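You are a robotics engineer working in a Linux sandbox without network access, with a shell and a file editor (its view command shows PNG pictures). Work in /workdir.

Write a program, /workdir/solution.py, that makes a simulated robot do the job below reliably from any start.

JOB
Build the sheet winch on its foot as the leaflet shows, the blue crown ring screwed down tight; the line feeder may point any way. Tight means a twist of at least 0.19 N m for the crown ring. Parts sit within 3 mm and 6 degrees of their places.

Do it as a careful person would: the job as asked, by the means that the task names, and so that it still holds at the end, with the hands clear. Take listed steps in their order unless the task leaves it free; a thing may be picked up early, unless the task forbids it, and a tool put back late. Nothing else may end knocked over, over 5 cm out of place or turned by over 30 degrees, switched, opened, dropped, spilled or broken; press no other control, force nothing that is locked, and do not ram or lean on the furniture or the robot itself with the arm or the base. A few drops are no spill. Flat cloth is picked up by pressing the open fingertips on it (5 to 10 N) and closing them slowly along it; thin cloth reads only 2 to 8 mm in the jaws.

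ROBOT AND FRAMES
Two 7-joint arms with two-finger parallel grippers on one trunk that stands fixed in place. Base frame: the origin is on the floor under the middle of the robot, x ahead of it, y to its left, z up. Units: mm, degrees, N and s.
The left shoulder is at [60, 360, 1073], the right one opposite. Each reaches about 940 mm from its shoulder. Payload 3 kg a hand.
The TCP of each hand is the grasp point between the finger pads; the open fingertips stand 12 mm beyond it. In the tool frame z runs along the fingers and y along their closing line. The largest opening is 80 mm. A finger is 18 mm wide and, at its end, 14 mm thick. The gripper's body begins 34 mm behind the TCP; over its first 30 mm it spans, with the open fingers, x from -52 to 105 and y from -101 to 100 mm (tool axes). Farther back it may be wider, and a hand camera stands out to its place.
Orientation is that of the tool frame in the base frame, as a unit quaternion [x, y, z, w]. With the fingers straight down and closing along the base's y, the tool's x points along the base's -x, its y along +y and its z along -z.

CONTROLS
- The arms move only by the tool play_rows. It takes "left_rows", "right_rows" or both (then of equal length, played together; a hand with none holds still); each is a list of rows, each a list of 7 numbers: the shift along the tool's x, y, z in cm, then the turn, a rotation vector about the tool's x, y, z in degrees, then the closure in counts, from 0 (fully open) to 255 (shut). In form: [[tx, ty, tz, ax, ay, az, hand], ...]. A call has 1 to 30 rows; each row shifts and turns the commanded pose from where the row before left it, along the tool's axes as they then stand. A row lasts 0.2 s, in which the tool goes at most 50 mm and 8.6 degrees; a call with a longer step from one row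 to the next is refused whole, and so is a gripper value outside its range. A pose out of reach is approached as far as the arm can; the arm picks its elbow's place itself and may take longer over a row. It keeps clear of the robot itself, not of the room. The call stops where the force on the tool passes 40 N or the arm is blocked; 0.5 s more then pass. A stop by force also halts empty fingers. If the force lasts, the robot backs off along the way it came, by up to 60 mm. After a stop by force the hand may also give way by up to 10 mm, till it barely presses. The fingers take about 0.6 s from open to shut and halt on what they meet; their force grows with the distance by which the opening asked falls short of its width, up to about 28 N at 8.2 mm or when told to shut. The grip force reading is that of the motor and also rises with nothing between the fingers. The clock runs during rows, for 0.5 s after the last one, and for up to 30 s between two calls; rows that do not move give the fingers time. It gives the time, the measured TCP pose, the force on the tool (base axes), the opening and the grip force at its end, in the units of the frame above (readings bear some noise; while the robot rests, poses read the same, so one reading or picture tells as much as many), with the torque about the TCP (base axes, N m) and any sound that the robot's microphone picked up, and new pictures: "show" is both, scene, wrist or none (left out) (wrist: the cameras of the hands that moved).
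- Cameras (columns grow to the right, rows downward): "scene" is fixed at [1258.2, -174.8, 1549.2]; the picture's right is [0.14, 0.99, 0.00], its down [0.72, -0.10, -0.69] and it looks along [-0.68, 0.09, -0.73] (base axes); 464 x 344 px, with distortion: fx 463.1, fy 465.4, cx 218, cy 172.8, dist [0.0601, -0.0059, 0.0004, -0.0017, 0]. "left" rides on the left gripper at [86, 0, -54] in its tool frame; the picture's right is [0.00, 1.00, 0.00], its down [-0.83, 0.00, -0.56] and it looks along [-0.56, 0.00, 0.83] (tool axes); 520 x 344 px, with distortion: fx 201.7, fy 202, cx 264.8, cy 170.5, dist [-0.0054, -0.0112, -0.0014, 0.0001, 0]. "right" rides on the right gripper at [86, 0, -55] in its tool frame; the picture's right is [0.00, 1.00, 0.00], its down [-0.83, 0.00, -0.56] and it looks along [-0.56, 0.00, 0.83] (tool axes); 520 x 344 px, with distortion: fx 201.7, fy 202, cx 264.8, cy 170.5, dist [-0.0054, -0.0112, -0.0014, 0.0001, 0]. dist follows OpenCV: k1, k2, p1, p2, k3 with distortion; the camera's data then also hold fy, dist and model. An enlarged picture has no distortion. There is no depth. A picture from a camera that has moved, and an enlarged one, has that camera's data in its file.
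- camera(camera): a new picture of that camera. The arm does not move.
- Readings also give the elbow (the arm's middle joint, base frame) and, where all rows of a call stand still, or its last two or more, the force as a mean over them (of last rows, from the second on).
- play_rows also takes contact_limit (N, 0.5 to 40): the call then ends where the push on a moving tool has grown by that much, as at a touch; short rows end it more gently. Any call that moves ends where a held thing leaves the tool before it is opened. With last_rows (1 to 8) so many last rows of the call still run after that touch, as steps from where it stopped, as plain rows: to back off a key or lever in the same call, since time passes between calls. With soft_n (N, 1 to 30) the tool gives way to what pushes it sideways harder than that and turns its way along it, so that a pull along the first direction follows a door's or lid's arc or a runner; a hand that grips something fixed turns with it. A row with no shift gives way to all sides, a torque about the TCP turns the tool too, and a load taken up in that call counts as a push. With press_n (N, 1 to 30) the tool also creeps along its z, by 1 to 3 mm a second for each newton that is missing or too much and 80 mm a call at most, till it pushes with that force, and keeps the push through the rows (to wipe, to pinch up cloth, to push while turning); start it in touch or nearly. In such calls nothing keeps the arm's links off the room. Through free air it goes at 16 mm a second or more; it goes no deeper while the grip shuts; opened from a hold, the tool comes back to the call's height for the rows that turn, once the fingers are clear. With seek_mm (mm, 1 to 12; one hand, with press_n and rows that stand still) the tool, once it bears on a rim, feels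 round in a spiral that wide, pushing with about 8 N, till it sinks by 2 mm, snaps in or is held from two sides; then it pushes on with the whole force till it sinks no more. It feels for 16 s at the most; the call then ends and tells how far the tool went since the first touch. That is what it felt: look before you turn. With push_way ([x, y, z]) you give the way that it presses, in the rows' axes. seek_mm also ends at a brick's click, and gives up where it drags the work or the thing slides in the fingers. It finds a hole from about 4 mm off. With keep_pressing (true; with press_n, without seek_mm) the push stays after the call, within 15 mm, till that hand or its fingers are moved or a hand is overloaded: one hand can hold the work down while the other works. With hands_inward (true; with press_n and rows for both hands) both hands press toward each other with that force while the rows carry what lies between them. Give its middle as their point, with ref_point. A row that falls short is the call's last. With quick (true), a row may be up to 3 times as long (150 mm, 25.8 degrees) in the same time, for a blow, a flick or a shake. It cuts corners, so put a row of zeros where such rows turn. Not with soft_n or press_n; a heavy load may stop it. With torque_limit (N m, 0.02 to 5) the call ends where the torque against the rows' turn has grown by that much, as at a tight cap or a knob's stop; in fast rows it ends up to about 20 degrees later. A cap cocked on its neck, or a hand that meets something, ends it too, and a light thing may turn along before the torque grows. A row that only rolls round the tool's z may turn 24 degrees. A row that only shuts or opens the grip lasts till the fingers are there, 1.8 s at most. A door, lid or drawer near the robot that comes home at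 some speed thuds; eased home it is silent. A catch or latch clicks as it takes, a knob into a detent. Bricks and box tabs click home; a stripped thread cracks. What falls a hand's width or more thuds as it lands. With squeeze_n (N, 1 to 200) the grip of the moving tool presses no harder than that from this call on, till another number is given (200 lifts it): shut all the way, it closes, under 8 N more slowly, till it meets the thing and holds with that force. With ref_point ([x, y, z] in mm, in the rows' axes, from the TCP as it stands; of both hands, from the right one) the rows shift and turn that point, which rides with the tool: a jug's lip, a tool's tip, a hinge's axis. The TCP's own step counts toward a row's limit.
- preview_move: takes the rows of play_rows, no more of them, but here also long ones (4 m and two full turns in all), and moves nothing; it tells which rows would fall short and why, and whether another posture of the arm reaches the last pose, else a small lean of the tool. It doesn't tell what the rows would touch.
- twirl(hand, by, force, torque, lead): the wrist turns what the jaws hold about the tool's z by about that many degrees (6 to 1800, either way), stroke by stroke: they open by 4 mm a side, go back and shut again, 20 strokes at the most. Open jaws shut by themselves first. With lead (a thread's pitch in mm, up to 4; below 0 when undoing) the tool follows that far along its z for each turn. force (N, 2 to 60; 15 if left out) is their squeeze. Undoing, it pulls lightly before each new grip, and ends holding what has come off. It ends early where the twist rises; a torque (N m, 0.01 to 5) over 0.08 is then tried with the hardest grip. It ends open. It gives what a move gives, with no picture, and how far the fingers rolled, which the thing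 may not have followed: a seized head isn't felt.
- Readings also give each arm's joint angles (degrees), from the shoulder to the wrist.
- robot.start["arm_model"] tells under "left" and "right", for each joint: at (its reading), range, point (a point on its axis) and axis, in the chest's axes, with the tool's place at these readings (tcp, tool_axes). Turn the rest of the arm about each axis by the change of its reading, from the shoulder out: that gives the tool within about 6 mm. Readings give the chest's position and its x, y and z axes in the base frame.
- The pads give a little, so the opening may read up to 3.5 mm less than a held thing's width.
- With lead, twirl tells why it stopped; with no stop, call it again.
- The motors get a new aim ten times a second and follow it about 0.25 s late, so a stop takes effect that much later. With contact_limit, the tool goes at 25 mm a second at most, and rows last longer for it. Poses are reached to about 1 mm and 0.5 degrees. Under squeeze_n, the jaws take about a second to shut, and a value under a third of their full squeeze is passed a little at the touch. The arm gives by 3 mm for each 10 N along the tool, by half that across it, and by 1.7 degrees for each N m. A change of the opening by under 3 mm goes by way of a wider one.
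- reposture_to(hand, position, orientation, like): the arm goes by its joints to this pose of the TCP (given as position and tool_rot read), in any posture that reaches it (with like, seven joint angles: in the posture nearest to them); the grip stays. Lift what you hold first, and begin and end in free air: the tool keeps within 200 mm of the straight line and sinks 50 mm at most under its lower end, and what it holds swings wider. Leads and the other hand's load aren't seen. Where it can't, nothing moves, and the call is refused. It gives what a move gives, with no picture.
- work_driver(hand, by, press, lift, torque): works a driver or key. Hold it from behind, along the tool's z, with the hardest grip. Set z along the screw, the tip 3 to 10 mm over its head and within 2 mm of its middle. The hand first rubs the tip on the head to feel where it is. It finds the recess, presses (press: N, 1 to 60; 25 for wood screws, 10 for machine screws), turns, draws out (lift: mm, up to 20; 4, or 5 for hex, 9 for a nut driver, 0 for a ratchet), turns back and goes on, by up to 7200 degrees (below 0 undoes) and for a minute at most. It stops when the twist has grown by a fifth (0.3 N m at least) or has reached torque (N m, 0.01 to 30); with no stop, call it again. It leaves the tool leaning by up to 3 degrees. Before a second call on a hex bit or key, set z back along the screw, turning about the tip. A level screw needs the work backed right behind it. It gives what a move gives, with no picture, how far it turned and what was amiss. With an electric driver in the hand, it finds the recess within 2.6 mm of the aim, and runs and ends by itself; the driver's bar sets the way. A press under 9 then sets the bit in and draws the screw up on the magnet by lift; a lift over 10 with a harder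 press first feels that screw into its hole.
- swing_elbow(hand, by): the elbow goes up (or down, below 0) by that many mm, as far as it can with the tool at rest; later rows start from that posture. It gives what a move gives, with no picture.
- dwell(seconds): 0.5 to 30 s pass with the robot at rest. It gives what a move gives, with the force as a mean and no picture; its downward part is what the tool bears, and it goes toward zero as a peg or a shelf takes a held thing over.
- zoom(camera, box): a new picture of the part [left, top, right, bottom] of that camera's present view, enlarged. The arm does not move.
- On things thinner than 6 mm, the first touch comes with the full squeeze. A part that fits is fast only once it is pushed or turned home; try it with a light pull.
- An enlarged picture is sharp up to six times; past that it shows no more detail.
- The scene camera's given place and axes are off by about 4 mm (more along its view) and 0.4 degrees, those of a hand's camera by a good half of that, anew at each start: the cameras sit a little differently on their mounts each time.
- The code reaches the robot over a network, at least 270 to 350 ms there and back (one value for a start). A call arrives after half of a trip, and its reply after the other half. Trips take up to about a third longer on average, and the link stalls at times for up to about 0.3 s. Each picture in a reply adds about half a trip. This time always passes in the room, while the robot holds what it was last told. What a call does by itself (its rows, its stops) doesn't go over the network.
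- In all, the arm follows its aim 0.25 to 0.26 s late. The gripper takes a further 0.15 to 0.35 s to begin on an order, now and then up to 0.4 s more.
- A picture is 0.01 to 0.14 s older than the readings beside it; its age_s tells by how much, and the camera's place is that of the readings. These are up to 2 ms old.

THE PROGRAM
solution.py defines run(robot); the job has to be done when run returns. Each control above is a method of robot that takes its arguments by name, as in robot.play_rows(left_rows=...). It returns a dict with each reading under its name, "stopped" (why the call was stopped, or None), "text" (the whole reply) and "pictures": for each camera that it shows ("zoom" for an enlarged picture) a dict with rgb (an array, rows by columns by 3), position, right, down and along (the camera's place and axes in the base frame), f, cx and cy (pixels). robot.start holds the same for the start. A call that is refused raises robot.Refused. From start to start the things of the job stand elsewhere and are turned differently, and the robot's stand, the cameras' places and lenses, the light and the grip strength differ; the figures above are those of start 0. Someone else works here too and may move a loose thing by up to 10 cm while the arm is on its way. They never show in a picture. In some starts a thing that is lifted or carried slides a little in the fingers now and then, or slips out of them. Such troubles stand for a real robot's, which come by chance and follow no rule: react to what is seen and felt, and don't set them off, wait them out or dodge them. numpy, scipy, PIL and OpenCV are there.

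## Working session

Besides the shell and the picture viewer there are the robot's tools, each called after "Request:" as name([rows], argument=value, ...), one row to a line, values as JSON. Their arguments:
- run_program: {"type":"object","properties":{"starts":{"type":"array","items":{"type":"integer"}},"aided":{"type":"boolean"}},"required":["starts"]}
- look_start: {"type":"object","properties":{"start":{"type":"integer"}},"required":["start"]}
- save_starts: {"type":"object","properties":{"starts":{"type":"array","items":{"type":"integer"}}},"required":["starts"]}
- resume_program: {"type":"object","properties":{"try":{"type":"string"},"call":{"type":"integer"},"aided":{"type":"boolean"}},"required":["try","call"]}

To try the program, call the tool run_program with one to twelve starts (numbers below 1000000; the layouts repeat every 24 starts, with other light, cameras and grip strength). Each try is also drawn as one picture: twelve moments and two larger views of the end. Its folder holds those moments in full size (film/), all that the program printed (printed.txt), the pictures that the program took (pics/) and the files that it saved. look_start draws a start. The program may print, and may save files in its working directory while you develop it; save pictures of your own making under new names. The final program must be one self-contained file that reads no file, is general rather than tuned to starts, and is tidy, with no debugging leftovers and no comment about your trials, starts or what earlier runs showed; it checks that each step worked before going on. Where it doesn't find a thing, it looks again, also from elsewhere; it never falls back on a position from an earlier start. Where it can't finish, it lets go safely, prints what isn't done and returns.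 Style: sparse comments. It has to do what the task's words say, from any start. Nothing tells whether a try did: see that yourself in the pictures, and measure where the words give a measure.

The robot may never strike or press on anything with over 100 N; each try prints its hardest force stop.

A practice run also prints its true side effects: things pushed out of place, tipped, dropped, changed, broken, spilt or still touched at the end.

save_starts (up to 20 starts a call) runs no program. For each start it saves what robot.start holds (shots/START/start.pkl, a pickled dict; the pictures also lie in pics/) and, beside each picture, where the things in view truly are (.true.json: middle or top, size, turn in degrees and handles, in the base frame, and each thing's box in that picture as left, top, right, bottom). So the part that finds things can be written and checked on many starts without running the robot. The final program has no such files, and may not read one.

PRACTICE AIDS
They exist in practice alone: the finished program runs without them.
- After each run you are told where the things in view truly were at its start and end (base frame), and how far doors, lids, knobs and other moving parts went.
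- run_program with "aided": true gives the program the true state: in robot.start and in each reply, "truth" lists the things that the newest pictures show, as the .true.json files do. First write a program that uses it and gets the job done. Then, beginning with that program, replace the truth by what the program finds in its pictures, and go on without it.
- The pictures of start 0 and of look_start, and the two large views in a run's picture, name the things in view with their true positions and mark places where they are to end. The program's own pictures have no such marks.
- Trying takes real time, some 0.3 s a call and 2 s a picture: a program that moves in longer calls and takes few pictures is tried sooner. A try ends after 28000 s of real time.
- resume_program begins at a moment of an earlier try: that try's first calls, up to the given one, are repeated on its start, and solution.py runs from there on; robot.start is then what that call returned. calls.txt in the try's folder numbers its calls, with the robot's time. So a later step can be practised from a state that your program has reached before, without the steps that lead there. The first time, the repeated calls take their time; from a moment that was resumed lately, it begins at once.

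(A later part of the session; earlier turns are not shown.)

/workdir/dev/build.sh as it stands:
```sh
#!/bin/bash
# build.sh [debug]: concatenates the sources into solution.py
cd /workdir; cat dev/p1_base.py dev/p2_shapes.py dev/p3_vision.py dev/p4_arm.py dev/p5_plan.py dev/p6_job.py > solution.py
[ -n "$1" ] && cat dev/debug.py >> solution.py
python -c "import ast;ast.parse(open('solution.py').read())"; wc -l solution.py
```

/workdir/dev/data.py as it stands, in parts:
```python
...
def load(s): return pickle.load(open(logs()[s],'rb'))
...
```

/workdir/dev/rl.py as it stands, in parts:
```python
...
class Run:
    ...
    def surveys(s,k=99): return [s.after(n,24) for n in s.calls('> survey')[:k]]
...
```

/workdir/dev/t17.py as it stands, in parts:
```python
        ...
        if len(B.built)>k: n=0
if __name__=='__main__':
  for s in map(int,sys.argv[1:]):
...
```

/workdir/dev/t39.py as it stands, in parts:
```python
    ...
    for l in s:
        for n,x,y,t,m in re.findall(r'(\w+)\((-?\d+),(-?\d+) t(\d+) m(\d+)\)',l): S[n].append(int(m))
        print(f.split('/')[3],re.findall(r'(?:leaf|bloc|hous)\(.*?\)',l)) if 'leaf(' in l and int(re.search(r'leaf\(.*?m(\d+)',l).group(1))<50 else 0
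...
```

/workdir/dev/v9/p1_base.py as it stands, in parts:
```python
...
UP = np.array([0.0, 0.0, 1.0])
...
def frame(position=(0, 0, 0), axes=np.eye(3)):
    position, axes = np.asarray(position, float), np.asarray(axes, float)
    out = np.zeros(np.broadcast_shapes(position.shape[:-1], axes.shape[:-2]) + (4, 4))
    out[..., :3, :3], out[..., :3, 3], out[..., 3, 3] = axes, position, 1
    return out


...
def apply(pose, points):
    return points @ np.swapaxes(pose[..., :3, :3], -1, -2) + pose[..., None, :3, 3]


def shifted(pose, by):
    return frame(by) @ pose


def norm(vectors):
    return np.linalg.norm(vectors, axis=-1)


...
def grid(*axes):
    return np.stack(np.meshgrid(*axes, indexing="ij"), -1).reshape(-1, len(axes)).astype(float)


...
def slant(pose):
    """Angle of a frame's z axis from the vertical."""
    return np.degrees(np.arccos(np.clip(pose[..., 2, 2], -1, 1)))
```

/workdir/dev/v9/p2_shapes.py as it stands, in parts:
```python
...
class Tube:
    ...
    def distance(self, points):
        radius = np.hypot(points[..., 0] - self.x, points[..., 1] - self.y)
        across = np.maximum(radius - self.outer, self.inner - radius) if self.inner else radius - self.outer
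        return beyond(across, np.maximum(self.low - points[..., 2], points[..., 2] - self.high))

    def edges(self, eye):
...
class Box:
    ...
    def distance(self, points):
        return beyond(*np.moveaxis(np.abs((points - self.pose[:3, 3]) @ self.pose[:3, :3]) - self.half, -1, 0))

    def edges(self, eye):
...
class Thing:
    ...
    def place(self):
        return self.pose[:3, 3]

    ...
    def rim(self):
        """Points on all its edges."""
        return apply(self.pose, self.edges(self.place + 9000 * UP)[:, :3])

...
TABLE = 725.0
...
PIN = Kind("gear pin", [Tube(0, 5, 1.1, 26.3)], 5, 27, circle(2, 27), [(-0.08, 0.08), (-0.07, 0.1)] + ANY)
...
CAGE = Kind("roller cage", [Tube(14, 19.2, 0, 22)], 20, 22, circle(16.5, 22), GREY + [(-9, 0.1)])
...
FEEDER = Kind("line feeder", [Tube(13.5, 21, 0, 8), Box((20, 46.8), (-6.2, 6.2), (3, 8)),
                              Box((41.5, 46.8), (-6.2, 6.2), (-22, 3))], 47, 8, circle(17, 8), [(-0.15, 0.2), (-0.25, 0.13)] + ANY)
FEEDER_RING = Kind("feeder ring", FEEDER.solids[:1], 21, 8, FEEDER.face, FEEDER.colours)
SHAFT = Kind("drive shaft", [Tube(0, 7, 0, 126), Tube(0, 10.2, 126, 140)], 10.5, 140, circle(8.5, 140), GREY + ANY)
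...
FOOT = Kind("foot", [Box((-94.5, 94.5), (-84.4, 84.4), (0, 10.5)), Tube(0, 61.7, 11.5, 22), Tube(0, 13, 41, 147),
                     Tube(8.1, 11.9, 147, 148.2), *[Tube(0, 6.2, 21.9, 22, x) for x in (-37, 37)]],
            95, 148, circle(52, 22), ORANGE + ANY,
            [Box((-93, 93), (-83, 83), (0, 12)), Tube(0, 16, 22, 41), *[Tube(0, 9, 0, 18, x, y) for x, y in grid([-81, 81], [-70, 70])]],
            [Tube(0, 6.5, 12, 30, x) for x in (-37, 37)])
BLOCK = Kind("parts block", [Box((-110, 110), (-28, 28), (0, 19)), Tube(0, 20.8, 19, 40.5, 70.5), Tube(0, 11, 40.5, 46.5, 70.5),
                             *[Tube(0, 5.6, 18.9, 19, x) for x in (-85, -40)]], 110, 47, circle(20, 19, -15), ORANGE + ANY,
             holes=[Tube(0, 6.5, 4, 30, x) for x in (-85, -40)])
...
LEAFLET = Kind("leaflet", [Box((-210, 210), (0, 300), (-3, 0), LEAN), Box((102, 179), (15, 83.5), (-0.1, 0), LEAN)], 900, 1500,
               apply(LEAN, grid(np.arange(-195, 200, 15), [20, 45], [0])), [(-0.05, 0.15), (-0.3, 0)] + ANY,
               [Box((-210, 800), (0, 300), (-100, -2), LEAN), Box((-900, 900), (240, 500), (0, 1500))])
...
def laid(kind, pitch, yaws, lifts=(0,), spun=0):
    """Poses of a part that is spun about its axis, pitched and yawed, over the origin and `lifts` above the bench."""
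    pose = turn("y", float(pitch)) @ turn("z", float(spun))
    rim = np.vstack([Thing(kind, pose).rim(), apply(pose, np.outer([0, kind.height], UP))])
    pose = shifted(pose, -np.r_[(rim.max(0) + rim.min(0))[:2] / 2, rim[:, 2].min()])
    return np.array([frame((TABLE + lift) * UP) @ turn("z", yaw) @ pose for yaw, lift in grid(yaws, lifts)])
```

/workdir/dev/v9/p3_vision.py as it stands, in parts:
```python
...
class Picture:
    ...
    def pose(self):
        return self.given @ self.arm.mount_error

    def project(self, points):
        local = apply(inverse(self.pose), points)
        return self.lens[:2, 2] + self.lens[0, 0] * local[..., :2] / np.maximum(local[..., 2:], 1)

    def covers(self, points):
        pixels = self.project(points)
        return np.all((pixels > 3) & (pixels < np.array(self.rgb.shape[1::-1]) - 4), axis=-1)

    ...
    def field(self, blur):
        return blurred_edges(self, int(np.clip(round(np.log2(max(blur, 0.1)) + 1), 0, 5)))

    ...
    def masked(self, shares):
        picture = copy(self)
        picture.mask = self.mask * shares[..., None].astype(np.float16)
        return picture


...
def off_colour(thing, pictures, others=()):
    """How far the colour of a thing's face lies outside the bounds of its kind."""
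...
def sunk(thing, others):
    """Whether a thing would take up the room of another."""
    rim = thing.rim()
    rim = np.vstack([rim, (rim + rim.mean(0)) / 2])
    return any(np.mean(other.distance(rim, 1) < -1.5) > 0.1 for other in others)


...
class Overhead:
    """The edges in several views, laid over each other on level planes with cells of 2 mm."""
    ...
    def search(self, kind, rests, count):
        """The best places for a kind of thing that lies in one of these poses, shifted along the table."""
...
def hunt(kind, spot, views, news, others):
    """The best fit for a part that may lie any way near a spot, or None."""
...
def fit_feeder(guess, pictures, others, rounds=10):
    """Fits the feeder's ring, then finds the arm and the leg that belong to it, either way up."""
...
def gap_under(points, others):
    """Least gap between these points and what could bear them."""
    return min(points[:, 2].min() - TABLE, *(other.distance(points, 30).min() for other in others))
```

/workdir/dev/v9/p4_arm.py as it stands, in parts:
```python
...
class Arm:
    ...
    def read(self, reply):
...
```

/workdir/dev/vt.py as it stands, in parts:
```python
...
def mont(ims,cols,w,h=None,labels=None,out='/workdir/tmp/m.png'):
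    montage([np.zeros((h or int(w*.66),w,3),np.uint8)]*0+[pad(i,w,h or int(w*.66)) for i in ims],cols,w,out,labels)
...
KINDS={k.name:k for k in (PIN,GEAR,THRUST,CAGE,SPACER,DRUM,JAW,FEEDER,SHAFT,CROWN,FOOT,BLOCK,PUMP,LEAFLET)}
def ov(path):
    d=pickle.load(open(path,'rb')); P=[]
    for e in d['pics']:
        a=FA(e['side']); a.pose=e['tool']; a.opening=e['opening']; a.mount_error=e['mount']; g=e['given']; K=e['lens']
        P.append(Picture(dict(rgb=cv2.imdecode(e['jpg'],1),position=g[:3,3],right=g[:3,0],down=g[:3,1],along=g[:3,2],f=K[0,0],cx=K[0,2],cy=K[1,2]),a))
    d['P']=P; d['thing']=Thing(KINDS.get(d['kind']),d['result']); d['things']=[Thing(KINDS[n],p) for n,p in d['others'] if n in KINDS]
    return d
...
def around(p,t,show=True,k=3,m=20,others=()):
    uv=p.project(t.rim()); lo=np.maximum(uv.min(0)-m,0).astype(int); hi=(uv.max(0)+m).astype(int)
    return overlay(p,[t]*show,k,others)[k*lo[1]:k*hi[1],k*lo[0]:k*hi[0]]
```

View /workdir/tmp/m.png

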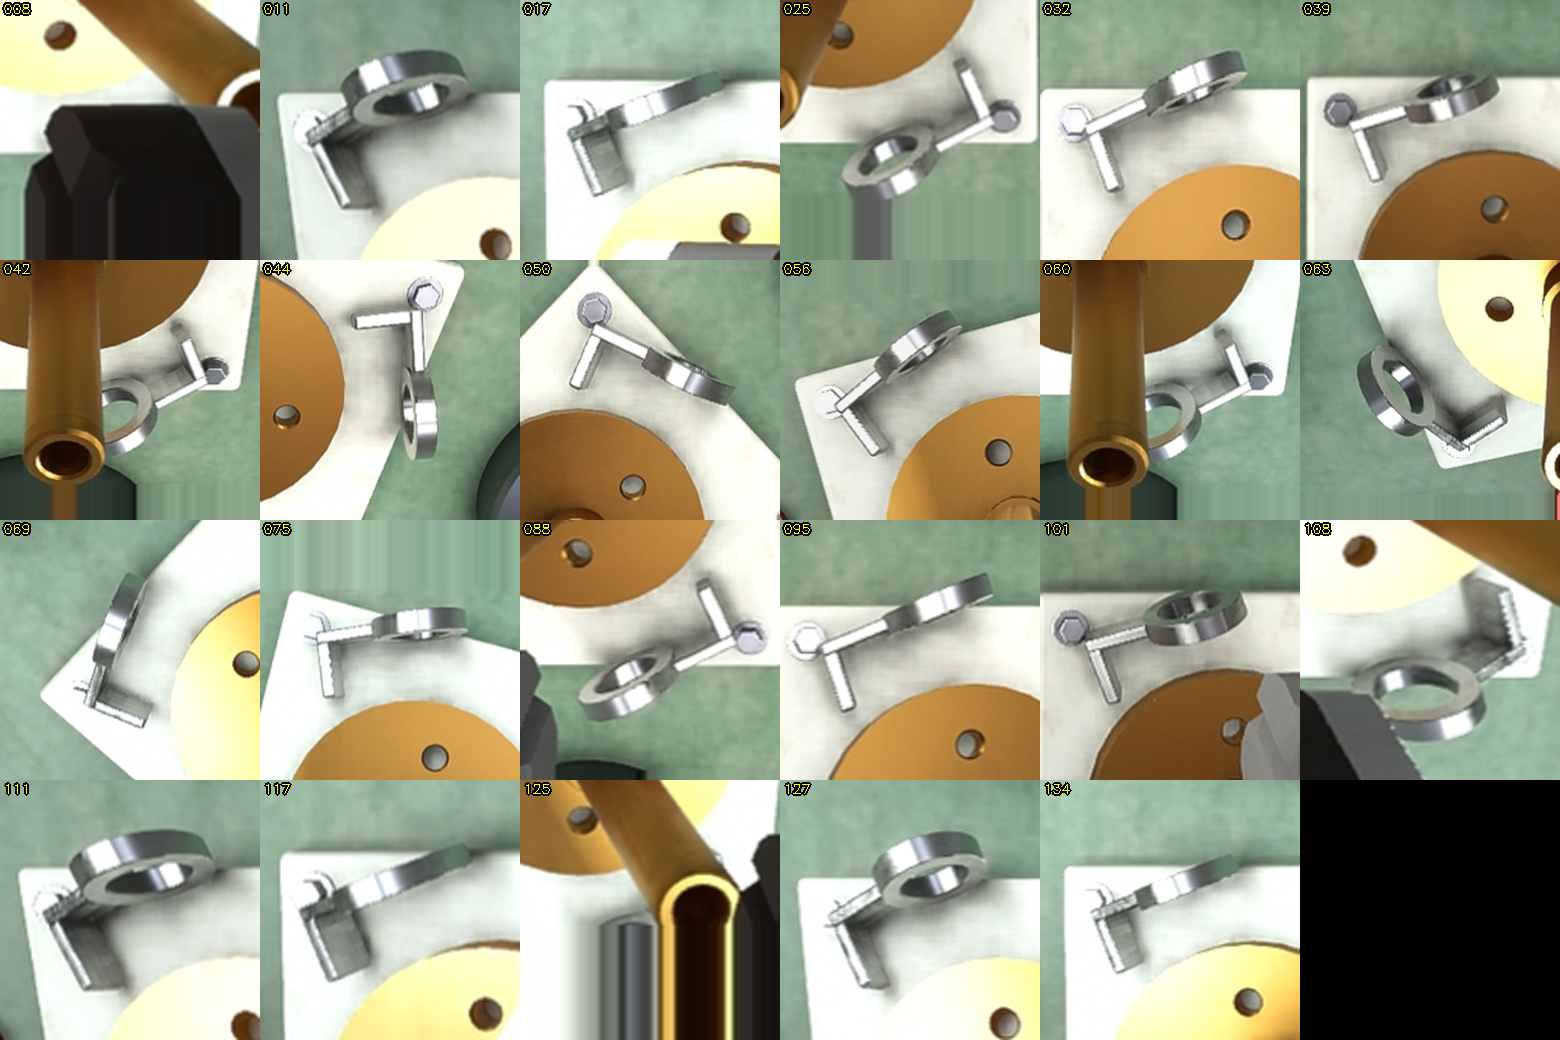

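```bash
cd /workdir; echo '{"20":{"stop":0},"44":{"stop":0},"68":{"stop":0}}' > dev/fault.json; bash dev/build.sh debug; rm -f tmp/m.png; cat > dev/t52.py <<'EOF'
exec(open('/workdir/dev/rl.py').read())
import glob
d='/workdir/runs/030_start125/'
files=sorted(glob.glob(d+'pics/*_zoom.png')); zs=[l.split() for l in open(d+'calls.txt') if l.split()[-1]=='zoom']
ims=[];lab=[]
for z,f in zip(zs,files):
    if 410<int(z[0])<446:
        j=json.load(open(f[:-4]+'.json')); ims.append(cv2.imread(f)[:,:,::-1]); lab.append('#%s %s %s'%(z[0],z[1],np.round(j['position'])))
mont(ims,3,500,330,lab)
EOF
python dev/t52.py
```

```text
2005 solution.py
```

View /workdir/tmp/m.png

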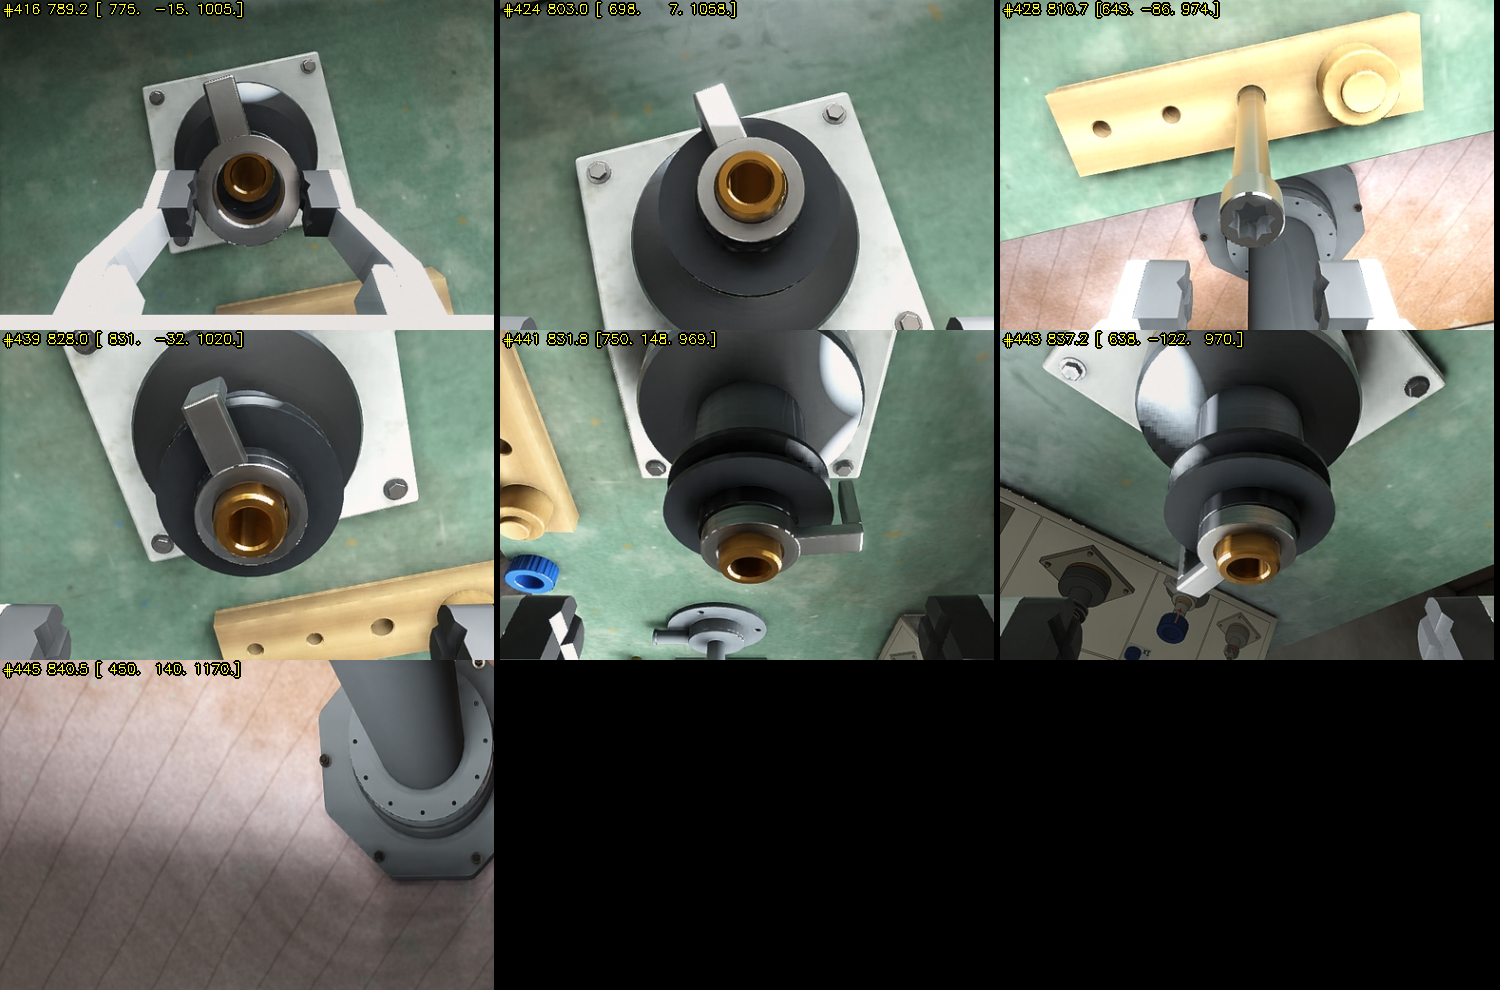

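Request:
run_program(starts=[20,44,68], aided=true)

```text
start 20: the program ran to its end; ended at 199 s after 139 calls; force stops 0; side effects: none; picture: runs/032_start20/film.png
truly, at the start (base frame, mm): gear pin middle [403.0, 200.0, 738.0], turned -115.0 degrees; winch gear middle [421.0, 49.0, 732.0], turned 63.0 degrees; roller cage middle [339.0, -25.0, 736.0], turned 15.0 degrees; gear pin middle [524.0, -65.0, 738.0], turned 83.0 degrees; winch gear middle [314.0, 44.0, 732.0], turned -169.0 degrees; roller cage middle [540.0, 173.0, 736.0], turned 62.0 degrees; thrust ring middle [447.0, 125.0, 729.0], turned 35.0 degrees; bearing spacer middle [638.0, 176.0, 730.0], turned -87.0 degrees; winch drum middle [821.0, 40.0, 765.0], turned 170.0 degrees; tailing jaw middle [897.0, -130.0, 739.0], turned 80.0 degrees; line feeder middle [686.0, 80.0, 754.0], turned 111.0 degrees; drive shaft middle [586.0, -124.0, 799.0], turned 2.0 degrees; crown ring middle [794.0, -102.0, 734.0], turned 17.0 degrees; leaflet middle [620.0, 325.0, 858.0], turned -1.0 degrees; winch parts block middle [576.0, -124.0, 748.0], turned 2.0 degrees
truly, at the end (base frame, mm): gear pin middle [403.0, 200.0, 738.0], turned -115.0 degrees; winch gear middle [421.0, 49.0, 732.0], turned 63.0 degrees; roller cage middle [339.0, -25.0, 736.0], turned 15.0 degrees; gear pin middle [524.0, -65.0, 738.0], turned 83.0 degrees; winch gear middle [314.0, 44.0, 732.0], turned -169.0 degrees; roller cage middle [540.0, 173.0, 736.0], turned 62.0 degrees; thrust ring middle [447.0, 125.0, 729.0], turned 35.0 degrees; bearing spacer middle [638.0, 176.0, 730.0], turned -87.0 degrees; winch drum middle [821.0, 40.0, 765.0], turned 170.0 degrees; tailing jaw middle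 [897.0, -130.0, 739.0], turned 80.0 degrees; line feeder middle [686.0, 80.0, 754.0], turned 111.0 degrees; drive shaft middle [586.0, -124.0, 799.0], turned 2.0 degrees; crown ring middle [794.0, -102.0, 734.0], turned 17.0 degrees; pump housing middle [985.0, 2.0, 753.0], turned 0.0 degrees; housing nut middle [1090.0, -110.0, 739.0], turned 0.0 degrees; housing nut middle [1160.0, -110.0, 739.0], turned 0.0 degrees
MB 273 built 0 tight False t 197.2 []

start 44: the program ran to its end; ended at 196 s after 137 calls; force stops 0; side effects: none; picture: runs/032_start44/film.png
truly, at the start (base frame, mm): gear pin middle [403.0, 200.0, 738.0], turned -115.0 degrees; winch gear middle [421.0, 49.0, 732.0], turned 63.0 degrees; roller cage middle [339.0, -25.0, 736.0], turned 15.0 degrees; gear pin middle [524.0, -65.0, 738.0], turned 83.0 degrees; winch gear middle [314.0, 44.0, 732.0], turned -169.0 degrees; roller cage middle [540.0, 173.0, 736.0], turned 62.0 degrees; thrust ring middle [447.0, 125.0, 729.0], turned 35.0 degrees; bearing spacer middle [638.0, 176.0, 730.0], turned -87.0 degrees; winch drum middle [821.0, 40.0, 765.0], turned 170.0 degrees; tailing jaw middle [897.0, -130.0, 739.0], turned 80.0 degrees; line feeder middle [686.0, 80.0, 754.0], turned 111.0 degrees; drive shaft middle [586.0, -124.0, 799.0], turned 2.0 degrees; crown ring middle [794.0, -102.0, 734.0], turned 17.0 degrees; leaflet middle [620.0, 325.0, 858.0], turned -1.0 degrees; winch parts block middle [576.0, -124.0, 748.0], turned 2.0 degrees
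truly, at the end (base frame, mm): gear pin middle [403.0, 200.0, 738.0], turned -115.0 degrees; winch gear middle [421.0, 49.0, 732.0], turned 63.0 degrees; roller cage middle [339.0, -25.0, 736.0], turned 15.0 degrees; gear pin middle [524.0, -65.0, 738.0], turned 83.0 degrees; winch gear middle [314.0, 44.0, 732.0], turned -169.0 degrees; roller cage middle [540.0, 173.0, 736.0], turned 62.0 degrees; thrust ring middle [447.0, 125.0, 729.0], turned 35.0 degrees; bearing spacer middle [638.0, 176.0, 730.0], turned -87.0 degrees; winch drum middle [821.0, 40.0, 765.0], turned 170.0 degrees; tailing jaw middle [897.0, -130.0, 739.0], turned 80.0 degrees; line feeder middle [686.0, 80.0, 754.0], turned 111.0 degrees; drive shaft middle [586.0, -124.0, 799.0], turned 2.0 degrees; crown ring middle [794.0, -102.0, 734.0], turned 17.0 degrees; leaflet middle [620.0, 325.0, 858.0], turned -1.0 degrees; winch parts block middle [576.0, -124.0, 748.0], turned 2.0 degrees; pump housing middle [985.0, 2.0, 753.0], turned 0.0 degrees
MB 275 built 0 tight False t 194.4 []

start 68: the program ran to its end; ended at 142 s after 82 calls; force stops 0; side effects: none; picture: runs/032_start68/film.png
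truly, at the start (base frame, mm): gear pin middle [403.0, 200.0, 738.0], turned -115.0 degrees; winch gear middle [421.0, 50.0, 732.0], turned 63.0 degrees; roller cage middle [339.0, -25.0, 736.0], turned 15.0 degrees; gear pin middle [524.0, -65.0, 738.0], turned 83.0 degrees; winch gear middle [314.0, 44.0, 732.0], turned -169.0 degrees; roller cage middle [540.0, 173.0, 736.0], turned 62.0 degrees; thrust ring middle [446.0, 125.0, 729.0], turned 35.0 degrees; bearing spacer middle [638.0, 176.0, 730.0], turned -87.0 degrees; winch drum middle [821.0, 40.0, 765.0], turned 170.0 degrees; tailing jaw middle [897.0, -130.0, 739.0], turned 80.0 degrees; line feeder middle [686.0, 80.0, 754.0], turned 111.0 degrees; drive shaft middle [586.0, -124.0, 799.0], turned 2.0 degrees; crown ring middle [794.0, -102.0, 734.0], turned 17.0 degrees; leaflet middle [620.0, 325.0, 858.0], turned -1.0 degrees; winch parts block middle [576.0, -124.0, 748.0], turned 2.0 degrees
truly, at the end (base frame, mm): gear pin middle [403.0, 200.0, 738.0], turned -115.0 degrees; winch gear middle [421.0, 50.0, 732.0], turned 63.0 degrees; roller cage middle [339.0, -25.0, 736.0], turned 15.0 degrees; gear pin middle [524.0, -65.0, 738.0], turned 83.0 degrees; winch gear middle [314.0, 44.0, 732.0], turned -169.0 degrees; roller cage middle [540.0, 173.0, 736.0], turned 62.0 degrees; thrust ring middle [446.0, 125.0, 729.0], turned 35.0 degrees; bearing spacer middle [638.0, 176.0, 730.0], turned -87.0 degrees; winch drum middle [821.0, 40.0, 765.0], turned 170.0 degrees; tailing jaw middle [897.0, -130.0, 739.0], turned 80.0 degrees; line feeder middle [686.0, 80.0, 754.0], turned 111.0 degrees; drive shaft middle [586.0, -124.0, 799.0], turned 2.0 degrees; crown ring middle [794.0, -102.0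, 734.0], turned 17.0 degrees; winch parts block middle [576.0, -124.0, 748.0], turned 2.0 degrees
MB 261 built 0 tight False t 141.6 []
```

```bash
cd /workdir; for s in 20 44 68; do echo == $s; grep -E "study|seen|cal " runs/032_start$s/log.txt | cut -c1-330; done; cat > dev/t51.py <<'EOF'
exec(open('/workdir/dev/rl.py').read())
ims=[]
for s in (20,44,68):
    R=Run('032_start%d'%s); ps=R.surveys(1)[0]; foot=R.foot
    near=[p for p in ps if p.covers(np.array([[686,80,754.]]))[0]]
    fits=[fit_feeder(Thing(FEEDER_RING,shifted(r,[695,62,0])),near,[foot]) for r in laid(FEEDER_RING,90,[15,20,25],[12])]
    f=max(fits,key=lambda f:f.match)
    print(s,len(near),f.place,f.centre,'m%.2f'%f.match,slant(f.pose),f.pose[:3,0],f.pose[:3,2],off_colour(f,ps,[foot]),gap_under(f.rim(),[foot]),sunk(f,[foot]))
    O=Overhead(ps,foot.place,540)
    print([(x.centre,round(x.match,2)) for x in O.search(FEEDER,[shifted(f.pose,-f.centre*[1,1,0])],3)])
    pickle.dump(f.pose,open('/workdir/tmp/f%d.pkl'%s,'wb'))
    ims+=[around(p,f,True,3) for p in near[:6]]
mont(ims,6,260,260)
EOF
python dev/t51.py
```

```text
== 20
  62.9 #47      cal left foot@[610.   49.9 725. ] tilt0 m0.61 [-0.5  3.1  0.7] [ 1.8  0.3 -0.3] [0.62, 0.63]
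  88.2 #62      cal right foot@[608.9  50.2 725. ] tilt0 m0.65 [-1.8  0.7  1.1] [ 3.   0.3 -2.4] [0.64, 0.52]
  88.2 #62     > study line feeder@[538.7 170.5 741.2] tilt8 m0.25, 0.28 
 110.4 #69     < study () cpu1
 187.0 #131    > study line feeder@[976.1 -45.3 741.4] tilt41 m0.22, 0.28 
 193.9 #135    < study () cpu1
 193.9 #135    > study line feeder@[959.1 -30.2 735.4] tilt57 m0.21, 0.28 
 197.2 #139    < study () cpu1
 197.2 #139   seen leaf(618,230 t0 m59) bloc(576,-124 t0 m57) hous(985,10 t0 m44) shaf(586,-124 t0 m61) drum(821,40 t0 m52) jaw(896,-130 t0 m56) ring(793,-102 t0 m65) spac(638,176 t0 m69) ring(446,125 t0 m77) gear(421,50 t0 m67) gear(313,44 t0 m63) cage(540,173 t0 m55) cage(338,-25 t0 m45) pin(524,-65 t0 m52) pin(403,200 t0 m44)
== 44
  59.5 #47      cal left foot@[609.1  49.8 725. ] tilt0 m0.59 [ 1.1  2.  -2.2] [1.  1.4 0.9] [0.67, 0.64]
  85.7 #62      cal right foot@[609.5  50.8 725. ] tilt0 m0.65 [-0.   2.2 -2. ] [-0.7  0.8 -0.1] [0.61, 0.55]
  85.7 #62     > study line feeder@[539.5 174.  742.4] tilt164 m0.23, 0.28 
 107.6 #69     < study () cpu1
 143.4 #100    > study line feeder@[334.9 -38.6 726.9] tilt12 m0.20, 0.28 
 159.8 #106    < study () cpu1
 194.4 #137   seen leaf(617,230 t0 m61) bloc(575,-123 t0 m56) hous(985,10 t0 m44) shaf(586,-123 t0 m56) drum(820,40 t0 m53) jaw(896,-130 t0 m60) ring(794,-102 t0 m67) spac(638,176 t0 m66) ring(446,125 t0 m79) gear(421,50 t0 m69) gear(313,45 t0 m61) cage(540,173 t0 m57) cage(338,-25 t0 m42) pin(523,-65 t0 m55) pin(403,200 t0 m49)
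== 68
  63.4 #47      cal left foot@[610.8  50.3 725. ] tilt0 m0.64 [ 1.8 -0.5  3.1] [ 2.8  0.  -3.7] [0.57, 0.58]
  89.2 #62      cal right foot@[610.1  49.2 725. ] tilt0 m0.66 [-1.3 -0.7 -6.8] [-2.3 -2.8  2.3] [0.62, 0.55]
  89.2 #62     > study line feeder@[539.7 170.8 740.1] tilt7 m0.23, 0.28 
 111.7 #69     < study () cpu1
 111.7 #69     > study line feeder@[ 647.1 -122.5  757. ] tilt1 m0.30, 0.28 
 127.9 #76     < study (line feeder@[ 646.2 -123.1  758.5] tilt2 m0.33) cpu1
 127.9 #76     > study line feeder@[ 487.  -142.6  736.4] tilt37 m0.23, 0.28 
 141.6 #82     < study () cpu1
 141.6 #82    seen leaf(619,229 t0 m61) bloc(577,-124 t0 m56) hous(986,10 t0 m53) shaf(587,-124 t0 m59) drum(822,40 t0 m57) jaw(898,-130 t0 m59) ring(795,-102 t0 m60) spac(639,176 t0 m65) ring(447,125 t0 m76) gear(422,49 t0 m64) gear(314,43 t0 m60) feed(646,-123 t2 m33) cage(541,173 t0 m55) cage(339,-26 t0 m46) pin(525,-65 t0 m5
20 6 [690.71  62.09 754.38] [679.61  75.58 754.45] m0.14 89.07352969683188 [-0.35  0.92 -0.19] [0.93 0.36 0.02] 0.0 -3.5629531536325203 False
[(array([748.9 ,  14.2 , 754.45]), 0.15), (array([538.9 ,  24.2 , 754.45]), 0.15), (array([944.9 , -29.8 , 754.45]), 0.15)]
44 6 [694.69  59.96 749.88] [692.27  68.94 738.96] m0.11 71.8196460838367 [ 0.04  0.68 -0.73] [0.91 0.28 0.31] 0.0 -19.33532803737637 True
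[(array([1071.5 ,    6.8 ,  738.96]), 0.11), (array([751.5 ,  26.8 , 738.96]), 0.11), (array([537.5 ,  34.8 , 738.96]), 0.1)]
68 6 [691.28  62.87 758.92] [680.24  75.98 758.96] m0.13 89.47794775165711 [-0.35  0.89 -0.31] [0.93 0.37 0.01] 0.0 0.5970366922850161 False
[(array([946.1 , -18.8 , 758.96]), 0.16), (array([946.1 , -30.8 , 758.96]), 0.15), (array([540.1 ,  21.2 , 758.96]), 0.15)]
```

View /workdir/tmp/m.png

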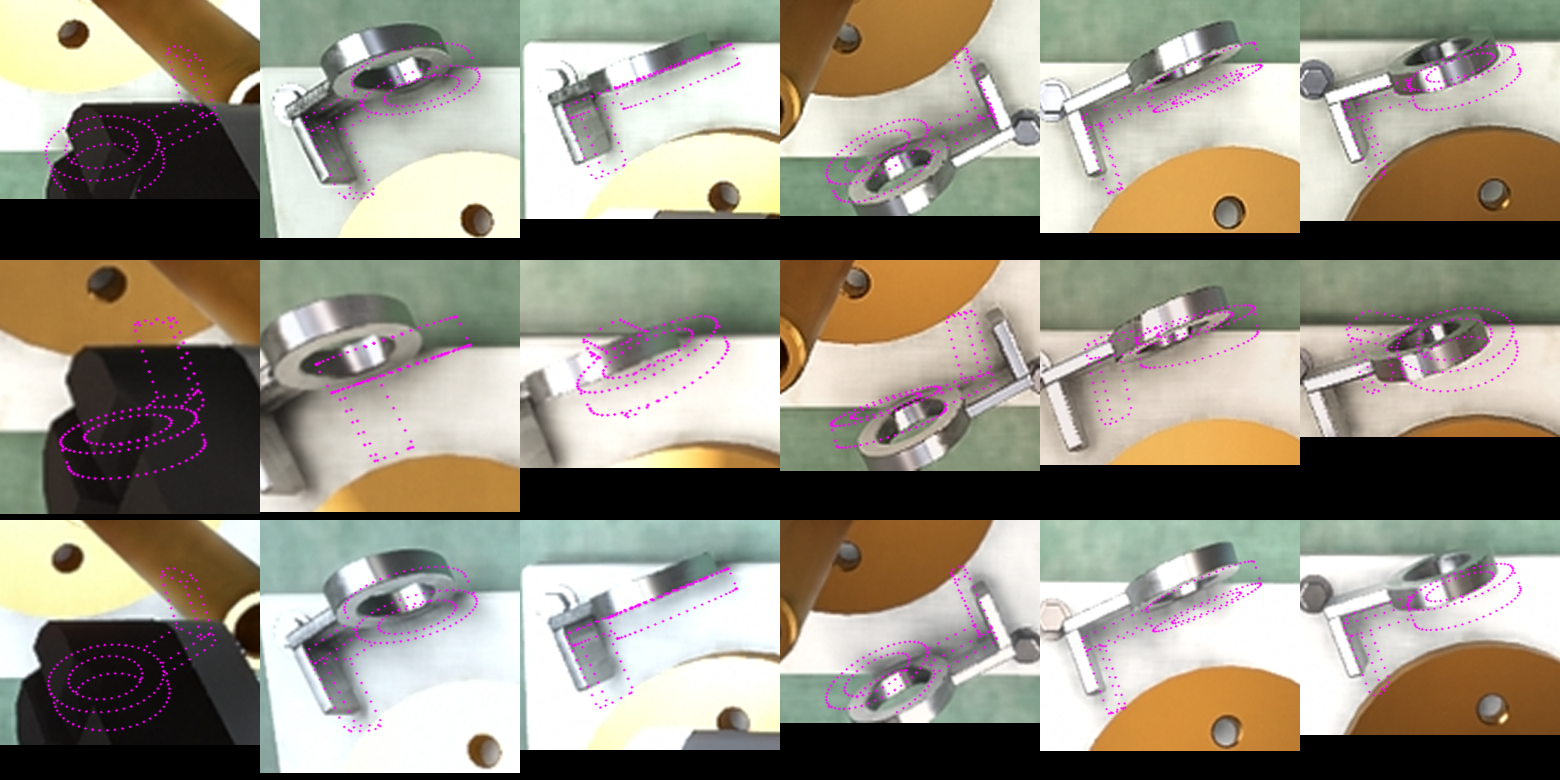

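```bash
cd /workdir; sed -i 's/\[695,62,0\]/[701,71,0]/' dev/t51.py; cat >> dev/t51.py <<'EOF'
for s in (20,44,68):
    R=Run('032_start%d'%s); ps=R.surveys(1)[0]; foot=R.foot
    near=[p for p in ps if p.covers(np.array([[686,80,754.]]))[0]]
    for spot in ([686,80,737.],[695,75,767.]):
        t=time.time(); f=hunt(FEEDER,np.array(spot),near,[],[foot]); print(s,f and (f.place,f.match),time.time()-t)
EOF
python dev/t51.py
```

```text
20 6 [696.4  70.6 757.3] [685.22  83.77 757.25] m0.29 90.99361862089651 [-0.36  0.89 -0.28] [ 0.93  0.37 -0.02] 0.0 -2.4750520164338523 False
[(array([540.9 ,  38.2 , 757.25]), 0.17), (array([748.9 ,  12.2 , 757.25]), 0.15), (array([942.9 , -17.8 , 757.25]), 0.14)]
44 6 [696.39  70.59 757.64] [685.27  83.8  757.64] m0.32 90.2687028980778 [-0.35  0.89 -0.28] [ 0.93  0.36 -0.  ] 0.0 -1.9541347753614335 False
[(array([749.5 ,  10.8 , 757.64]), 0.16), (array([745.5 ,  26.8 , 757.64]), 0.15), (array([947.5 , -25.2 , 757.64]), 0.14)]
68 6 [697.6   70.49 756.81] [686.46  83.65 756.78] m0.30 90.68169923595747 [-0.35  0.89 -0.29] [ 0.93  0.37 -0.01] 0.0 -3.3274379643315717 False
[(array([946.1 , -16.8 , 756.78]), 0.16), (array([752.1 ,   9.2 , 756.78]), 0.15), (array([748.1 ,  23.2 , 756.78]), 0.15)]
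20 None 3.446666717529297
20 None 3.443679094314575
44 None 3.4332094192504883
44 None 3.338080883026123
68 None 3.243109703063965
68 None 3.115882635116577
```

```bash
cd /workdir; cat > dev/t53.py <<'EOF'
exec(open('/workdir/dev/rl.py').read())
import glob
rows=[]
for d in sorted(glob.glob('/workdir/runs/02[4-9]_start*')+glob.glob('/workdir/runs/032_start*')):
    if not os.path.exists(d+'/log.txt'): continue
    L=open(d+'/log.txt').read().split('\n')
    for i,l in enumerate(L):
        m=re.search(r'< study \((line feeder@\[.*?\] tilt\d+ m([\d.]+))',l)
        if m:
            o=[re.search(r'ov(\d+)',x).group(1) for x in L[max(0,i-6):i] if m.group(1) in x and '~ ov' in x]
            if not o or not os.path.exists(d+'/ov%s.pkl'%o[0]): continue
            D=pickle.load(open(d+'/ov%s.pkl'%o[0],'rb')); f=Thing(FEEDER,D['result']); T=[Thing(KINDS[n],p) for n,p in D['others'] if n in KINDS]
            rim=f.rim(); r2=np.vstack([rim,(rim+rim.mean(0))/2])
            rows.append((float(m.group(2)),d.split('/')[-1],int(d.split('start')[-1])%24,f.place.round(),round(slant(f.pose)),round(max(np.mean(t.distance(r2,1)<-1.5) for t in T),2),round(gap_under(rim,T),1)))
rows.sort(key=lambda r:r[0]); print(len(rows))
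for r in rows[:22]: print(*r)
print('sunk'); 
for r in sorted(rows,key=lambda r:-r[5])[:8]: print(*r)
EOF
python dev/t53.py
```

```text
91
0.33 029_start105 9 [414. 224. 771.] 90 0.0 -0.8
0.33 032_start68 20 [ 646. -123.  759.] 2 0.44 -7.6
0.4 026_start39 15 [822.  41. 741.] 7 0.0 -0.5
0.41 025_start39 15 [823.  40. 741.] 8 0.0 -0.8
0.44 024_start33 9 [403.  17. 773.] 91 0.0 0.7
0.44 024_start35 11 [459.  -2. 773.] 90 0.0 0.8
0.44 029_start81 9 [458.   1. 773.] 91 0.0 0.6
0.46 025_start41 17 [596. -37. 745.] 23 0.0 -1.4
0.46 027_start78 6 [386.  68. 773.] 90 0.0 0.6
0.46 029_start101 5 [606. 122. 773.] 91 0.0 0.7
0.46 029_start111 15 [825.  41. 741.] 7 0.0 -0.7
0.47 024_start30 6 [531. 258. 735.] 23 0.0 1.1
0.47 027_start89 17 [596. -34. 746.] 23 0.0 -0.5
0.48 026_start39 15 [826.  47. 742.] 8 0.0 -0.5
0.48 026_start42 18 [605. 204. 773.] 91 0.0 0.7
0.48 027_start77 5 [605. 122. 773.] 91 0.0 0.7
0.48 027_start78 6 [531. 258. 734.] 24 0.0 0.4
0.48 029_start114 18 [806.  94. 736.] 32 0.0 0.0
0.49 025_start42 18 [806.  95. 736.] 32 0.0 -0.4
0.49 025_start43 19 [725.   4. 733.] 19 0.0 0.9
0.49 026_start53 5 [606. 123. 773.] 91 0.0 0.7
0.49 027_start88 16 [730. -80. 738.] 35 0.0 0.2
sunk
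0.33 032_start68 20 [ 646. -123.  759.] 2 0.44 -7.6
0.63 027_start85 13 [ 477. -110.  745.] 4 0.04 -0.4
0.33 029_start105 9 [414. 224. 771.] 90 0.0 -0.8
0.4 026_start39 15 [822.  41. 741.] 7 0.0 -0.5
0.41 025_start39 15 [823.  40. 741.] 8 0.0 -0.8
0.44 024_start33 9 [403.  17. 773.] 91 0.0 0.7
0.44 024_start35 11 [459.  -2. 773.] 90 0.0 0.8
0.44 029_start81 9 [458.   1. 773.] 91 0.0 0.6
```

```bash
cd /workdir; cat > dev/t54.py <<'EOF'
exec(open('/workdir/dev/rl.py').read())
import glob
def known(R):
    for f in sorted(glob.glob(R.dir+'ov*.pkl'))[::-1]:
        pass
    l=[x for x in R.log if ' seen ' in x][0]; n=int(re.search(r'#(\d+)',l).group(1))
    o=[re.search(r'ov(\d+)',x).group(1) for x in R.log if '~ ov' in x and int(re.search(r'#(\d+)',x).group(1))<=n][-1]
    D=pickle.load(open(R.dir+'ov%s.pkl'%o,'rb')); T=[Thing(KINDS[k],p) for k,p in D['others'] if k in KINDS and k!='line feeder']
    for k,x,y in re.findall(r'(\w+)\((-?\d+),(-?\d+) t',l):
        if k=='feed': true=np.array([float(x),float(y)])
        elif not any(norm(t.place[:2]-[float(x),float(y)])<5 for t in T):
            kind={'cage':CAGE,'pin':PIN,'shaf':SHAFT}.get(k)
            if kind: T.append(Thing(kind,frame([float(x),float(y),TABLE+4*(kind is SHAFT)])))
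    if int(R.dir.split('start')[-1][:-1])%24==20: true=np.array([693,76.])
    return T,true
def without(self, things):
    keep = np.ones(self.rgb.shape[:2], np.uint8)
    for thing in things:
        for solid in thing.kind.solids + thing.kind.bulk * (thing.kind is not LEAFLET):
            rim = apply(thing.pose, solid.edges(9000 * UP)[:, :3])
            hull = cv2.convexHull(self.project(rim).astype(np.int32))
            cv2.polylines(keep, [hull], True, 0, 10)
            if thing.kind not in (FOOT, BLOCK) or np.ptp(rim[:, :2], axis=0).max() < 60:
                cv2.fillConvexPoly(keep, hull, 0)
    return self.masked(keep)
def busy(spots,news):
    total=np.zeros(len(spots)); n=np.zeros(len(spots))
    for picture in news:
        shown = picture.covers(spots); columns, rows = picture.project(spots[shown]).astype(int).T; f=picture.field(0)
        total[shown] += (cv2.GaussianBlur(norm(f), (0, 0), 8)-norm(cv2.GaussianBlur(f, (0, 0), 8)))[rows, columns]; n[shown]+=1
    return total
if __name__=='__main__':
  for name in sys.argv[1:]:
    R=Run(name); T,true=known(R); ps=R.surveys(1)[0]; foot=[t for t in T if t.kind is FOOT][0]
    rims=np.vstack([t.rim() for t in T]); bench=cv2.convexHull(rims[rims[:,2]<TABLE+5,:2].astype(np.float32))
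    news=[without(p,T+[p.hand]) for p in ps]
    steps=np.arange(-450,451,6); spots=grid(steps,steps,[12,42])+foot.place
    low=spots[:,2]<TABLE+20; near=np.min([t.distance(spots,20) for t in T if t.kind is not LEAFLET],axis=0)<20; spots=spots[low|near]
    spots=spots[[cv2.pointPolygonTest(bench,tuple(s[:2]),True)>-130 for s in spots]]
    m=busy(spots,news); out=[]
    for k in range(5):
        s=spots[m.argmax()]; out.append('%s%s %.2f'%('*' if norm(s[:2]-true)<32 else '',s.round().astype(int),m.max())); m[norm((spots-s)[:,:2])<35]=0
    print(name,true,' '.join(out))
EOF
python dev/t54.py 032_start20 032_start44 032_start68 029_start105 029_start111 029_start114 029_start101 029_start72 027_start85 027_start78 027_start88 027_start89 025_start43
```

```text
032_start20 [693.  76.] [603 152 737] 1.56 [ 609 -130  737] 1.53 [603 188 737] 1.53 [ 435 -154  737] 1.23 [ 639 -178  737] 1.21
032_start44 [693.  76.] [ 616 -129  737] 1.61 [604 189 737] 1.52 [604 153 737] 1.30 [ 436 -153  737] 1.27 [ 610 -177  737] 0.98
032_start68 [693.  76.] [ 610 -131  737] 1.73 [604 193 737] 1.27 [ 442 -155  737] 1.20 [610 151 737] 1.11 [ 640 -185  737] 1.06
029_start105 [673. -43.] [603 152 737] 1.29 [711 -58 737] 1.29 [429 122 737] 1.03 [723 116 737] 1.01 [ 603 -178  737] 1.00
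029_start111 [825.  41.] [ 631 -208  737] 1.50 [ 811 -130  737] 1.25 [ 631 -124  737] 1.25 [ 607 -178  737] 1.02 [637 116 737] 1.02
029_start114 [806.  94.] [ 631 -209  737] 1.75 [637 -59 737] 1.13 [613 277 737] 1.05 [631   1 737] 1.02 [ 715 -209  737] 0.94
029_start101 [622. -20.] *[624 -21 737] 1.75 [ 612 -225  737] 1.37 [ 630 -129  737] 1.29 [618  21 737] 1.26 [636 -57 737] 1.25
029_start72 [ 629. -162.] [605 194 737] 1.50 [605 152 737] 1.44 [ 443 -154  737] 1.30 *[ 653 -154  737] 1.30 *[ 611 -154  737] 1.29
027_start85 [ 477. -110.] [605 193 737] 1.52 [ 443 -155  737] 1.49 [605 151 737] 1.18 [401 145 737] 0.93 [425  55 737] 0.89
027_start78 [531. 258.] [605 289 737] 1.17 [725 205 737] 1.10 [425 151 737] 1.09 [785 151 737] 0.99 [605 -77 737] 0.99
027_start88 [730. -80.] [ 605 -129  737] 1.35 *[725 -93 737] 1.24 [ 845 -129  737] 1.17 [461 -69 737] 1.04 [605 243 737] 1.04
027_start89 [596. -34.] [ 442 -153  737] 1.33 [604 147 737] 1.23 [616 -63 737] 1.18 [ 610 -171  737] 1.12 [424 147 737] 0.99Traceback (most recent call last):
  File "/workdir/dev/t54.py", line 34, in <module>
    R=Run(name); T,true=known(R); ps=R.surveys(1)[0]; foot=[t for t in T if t.kind is FOOT][0]
  File "<string>", line 16, in __init__
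FileNotFoundError: [Errno 2] No such file or directory: '/workdir/runs/025_start43/calls.txt'
```

```bash
cd /workdir; cat > dev/t55.py <<'EOF'
__name__='x'; exec(open('/workdir/dev/t54.py').read())
R=Run('032_start20'); T,true=known(R); ps=R.surveys(1)[0]
ims=[]
for p in ps:
    q=without(p,T+[p.hand]); f=q.field(0); b=(cv2.GaussianBlur(norm(f), (0, 0), 8)-norm(cv2.GaussianBlur(f, (0, 0), 8)))
    im=(p.rgb*0.5*(0.5+0.5*q.mask)).astype(np.float32); im[...,0]+=200*norm(f); im[...,2]+=600*b; ims.append(im.clip(0,255).astype(np.uint8))
mont(ims[:12]+ims[16:20],4,400,265)
EOF
python dev/t55.py
```

```text
(no output)
```

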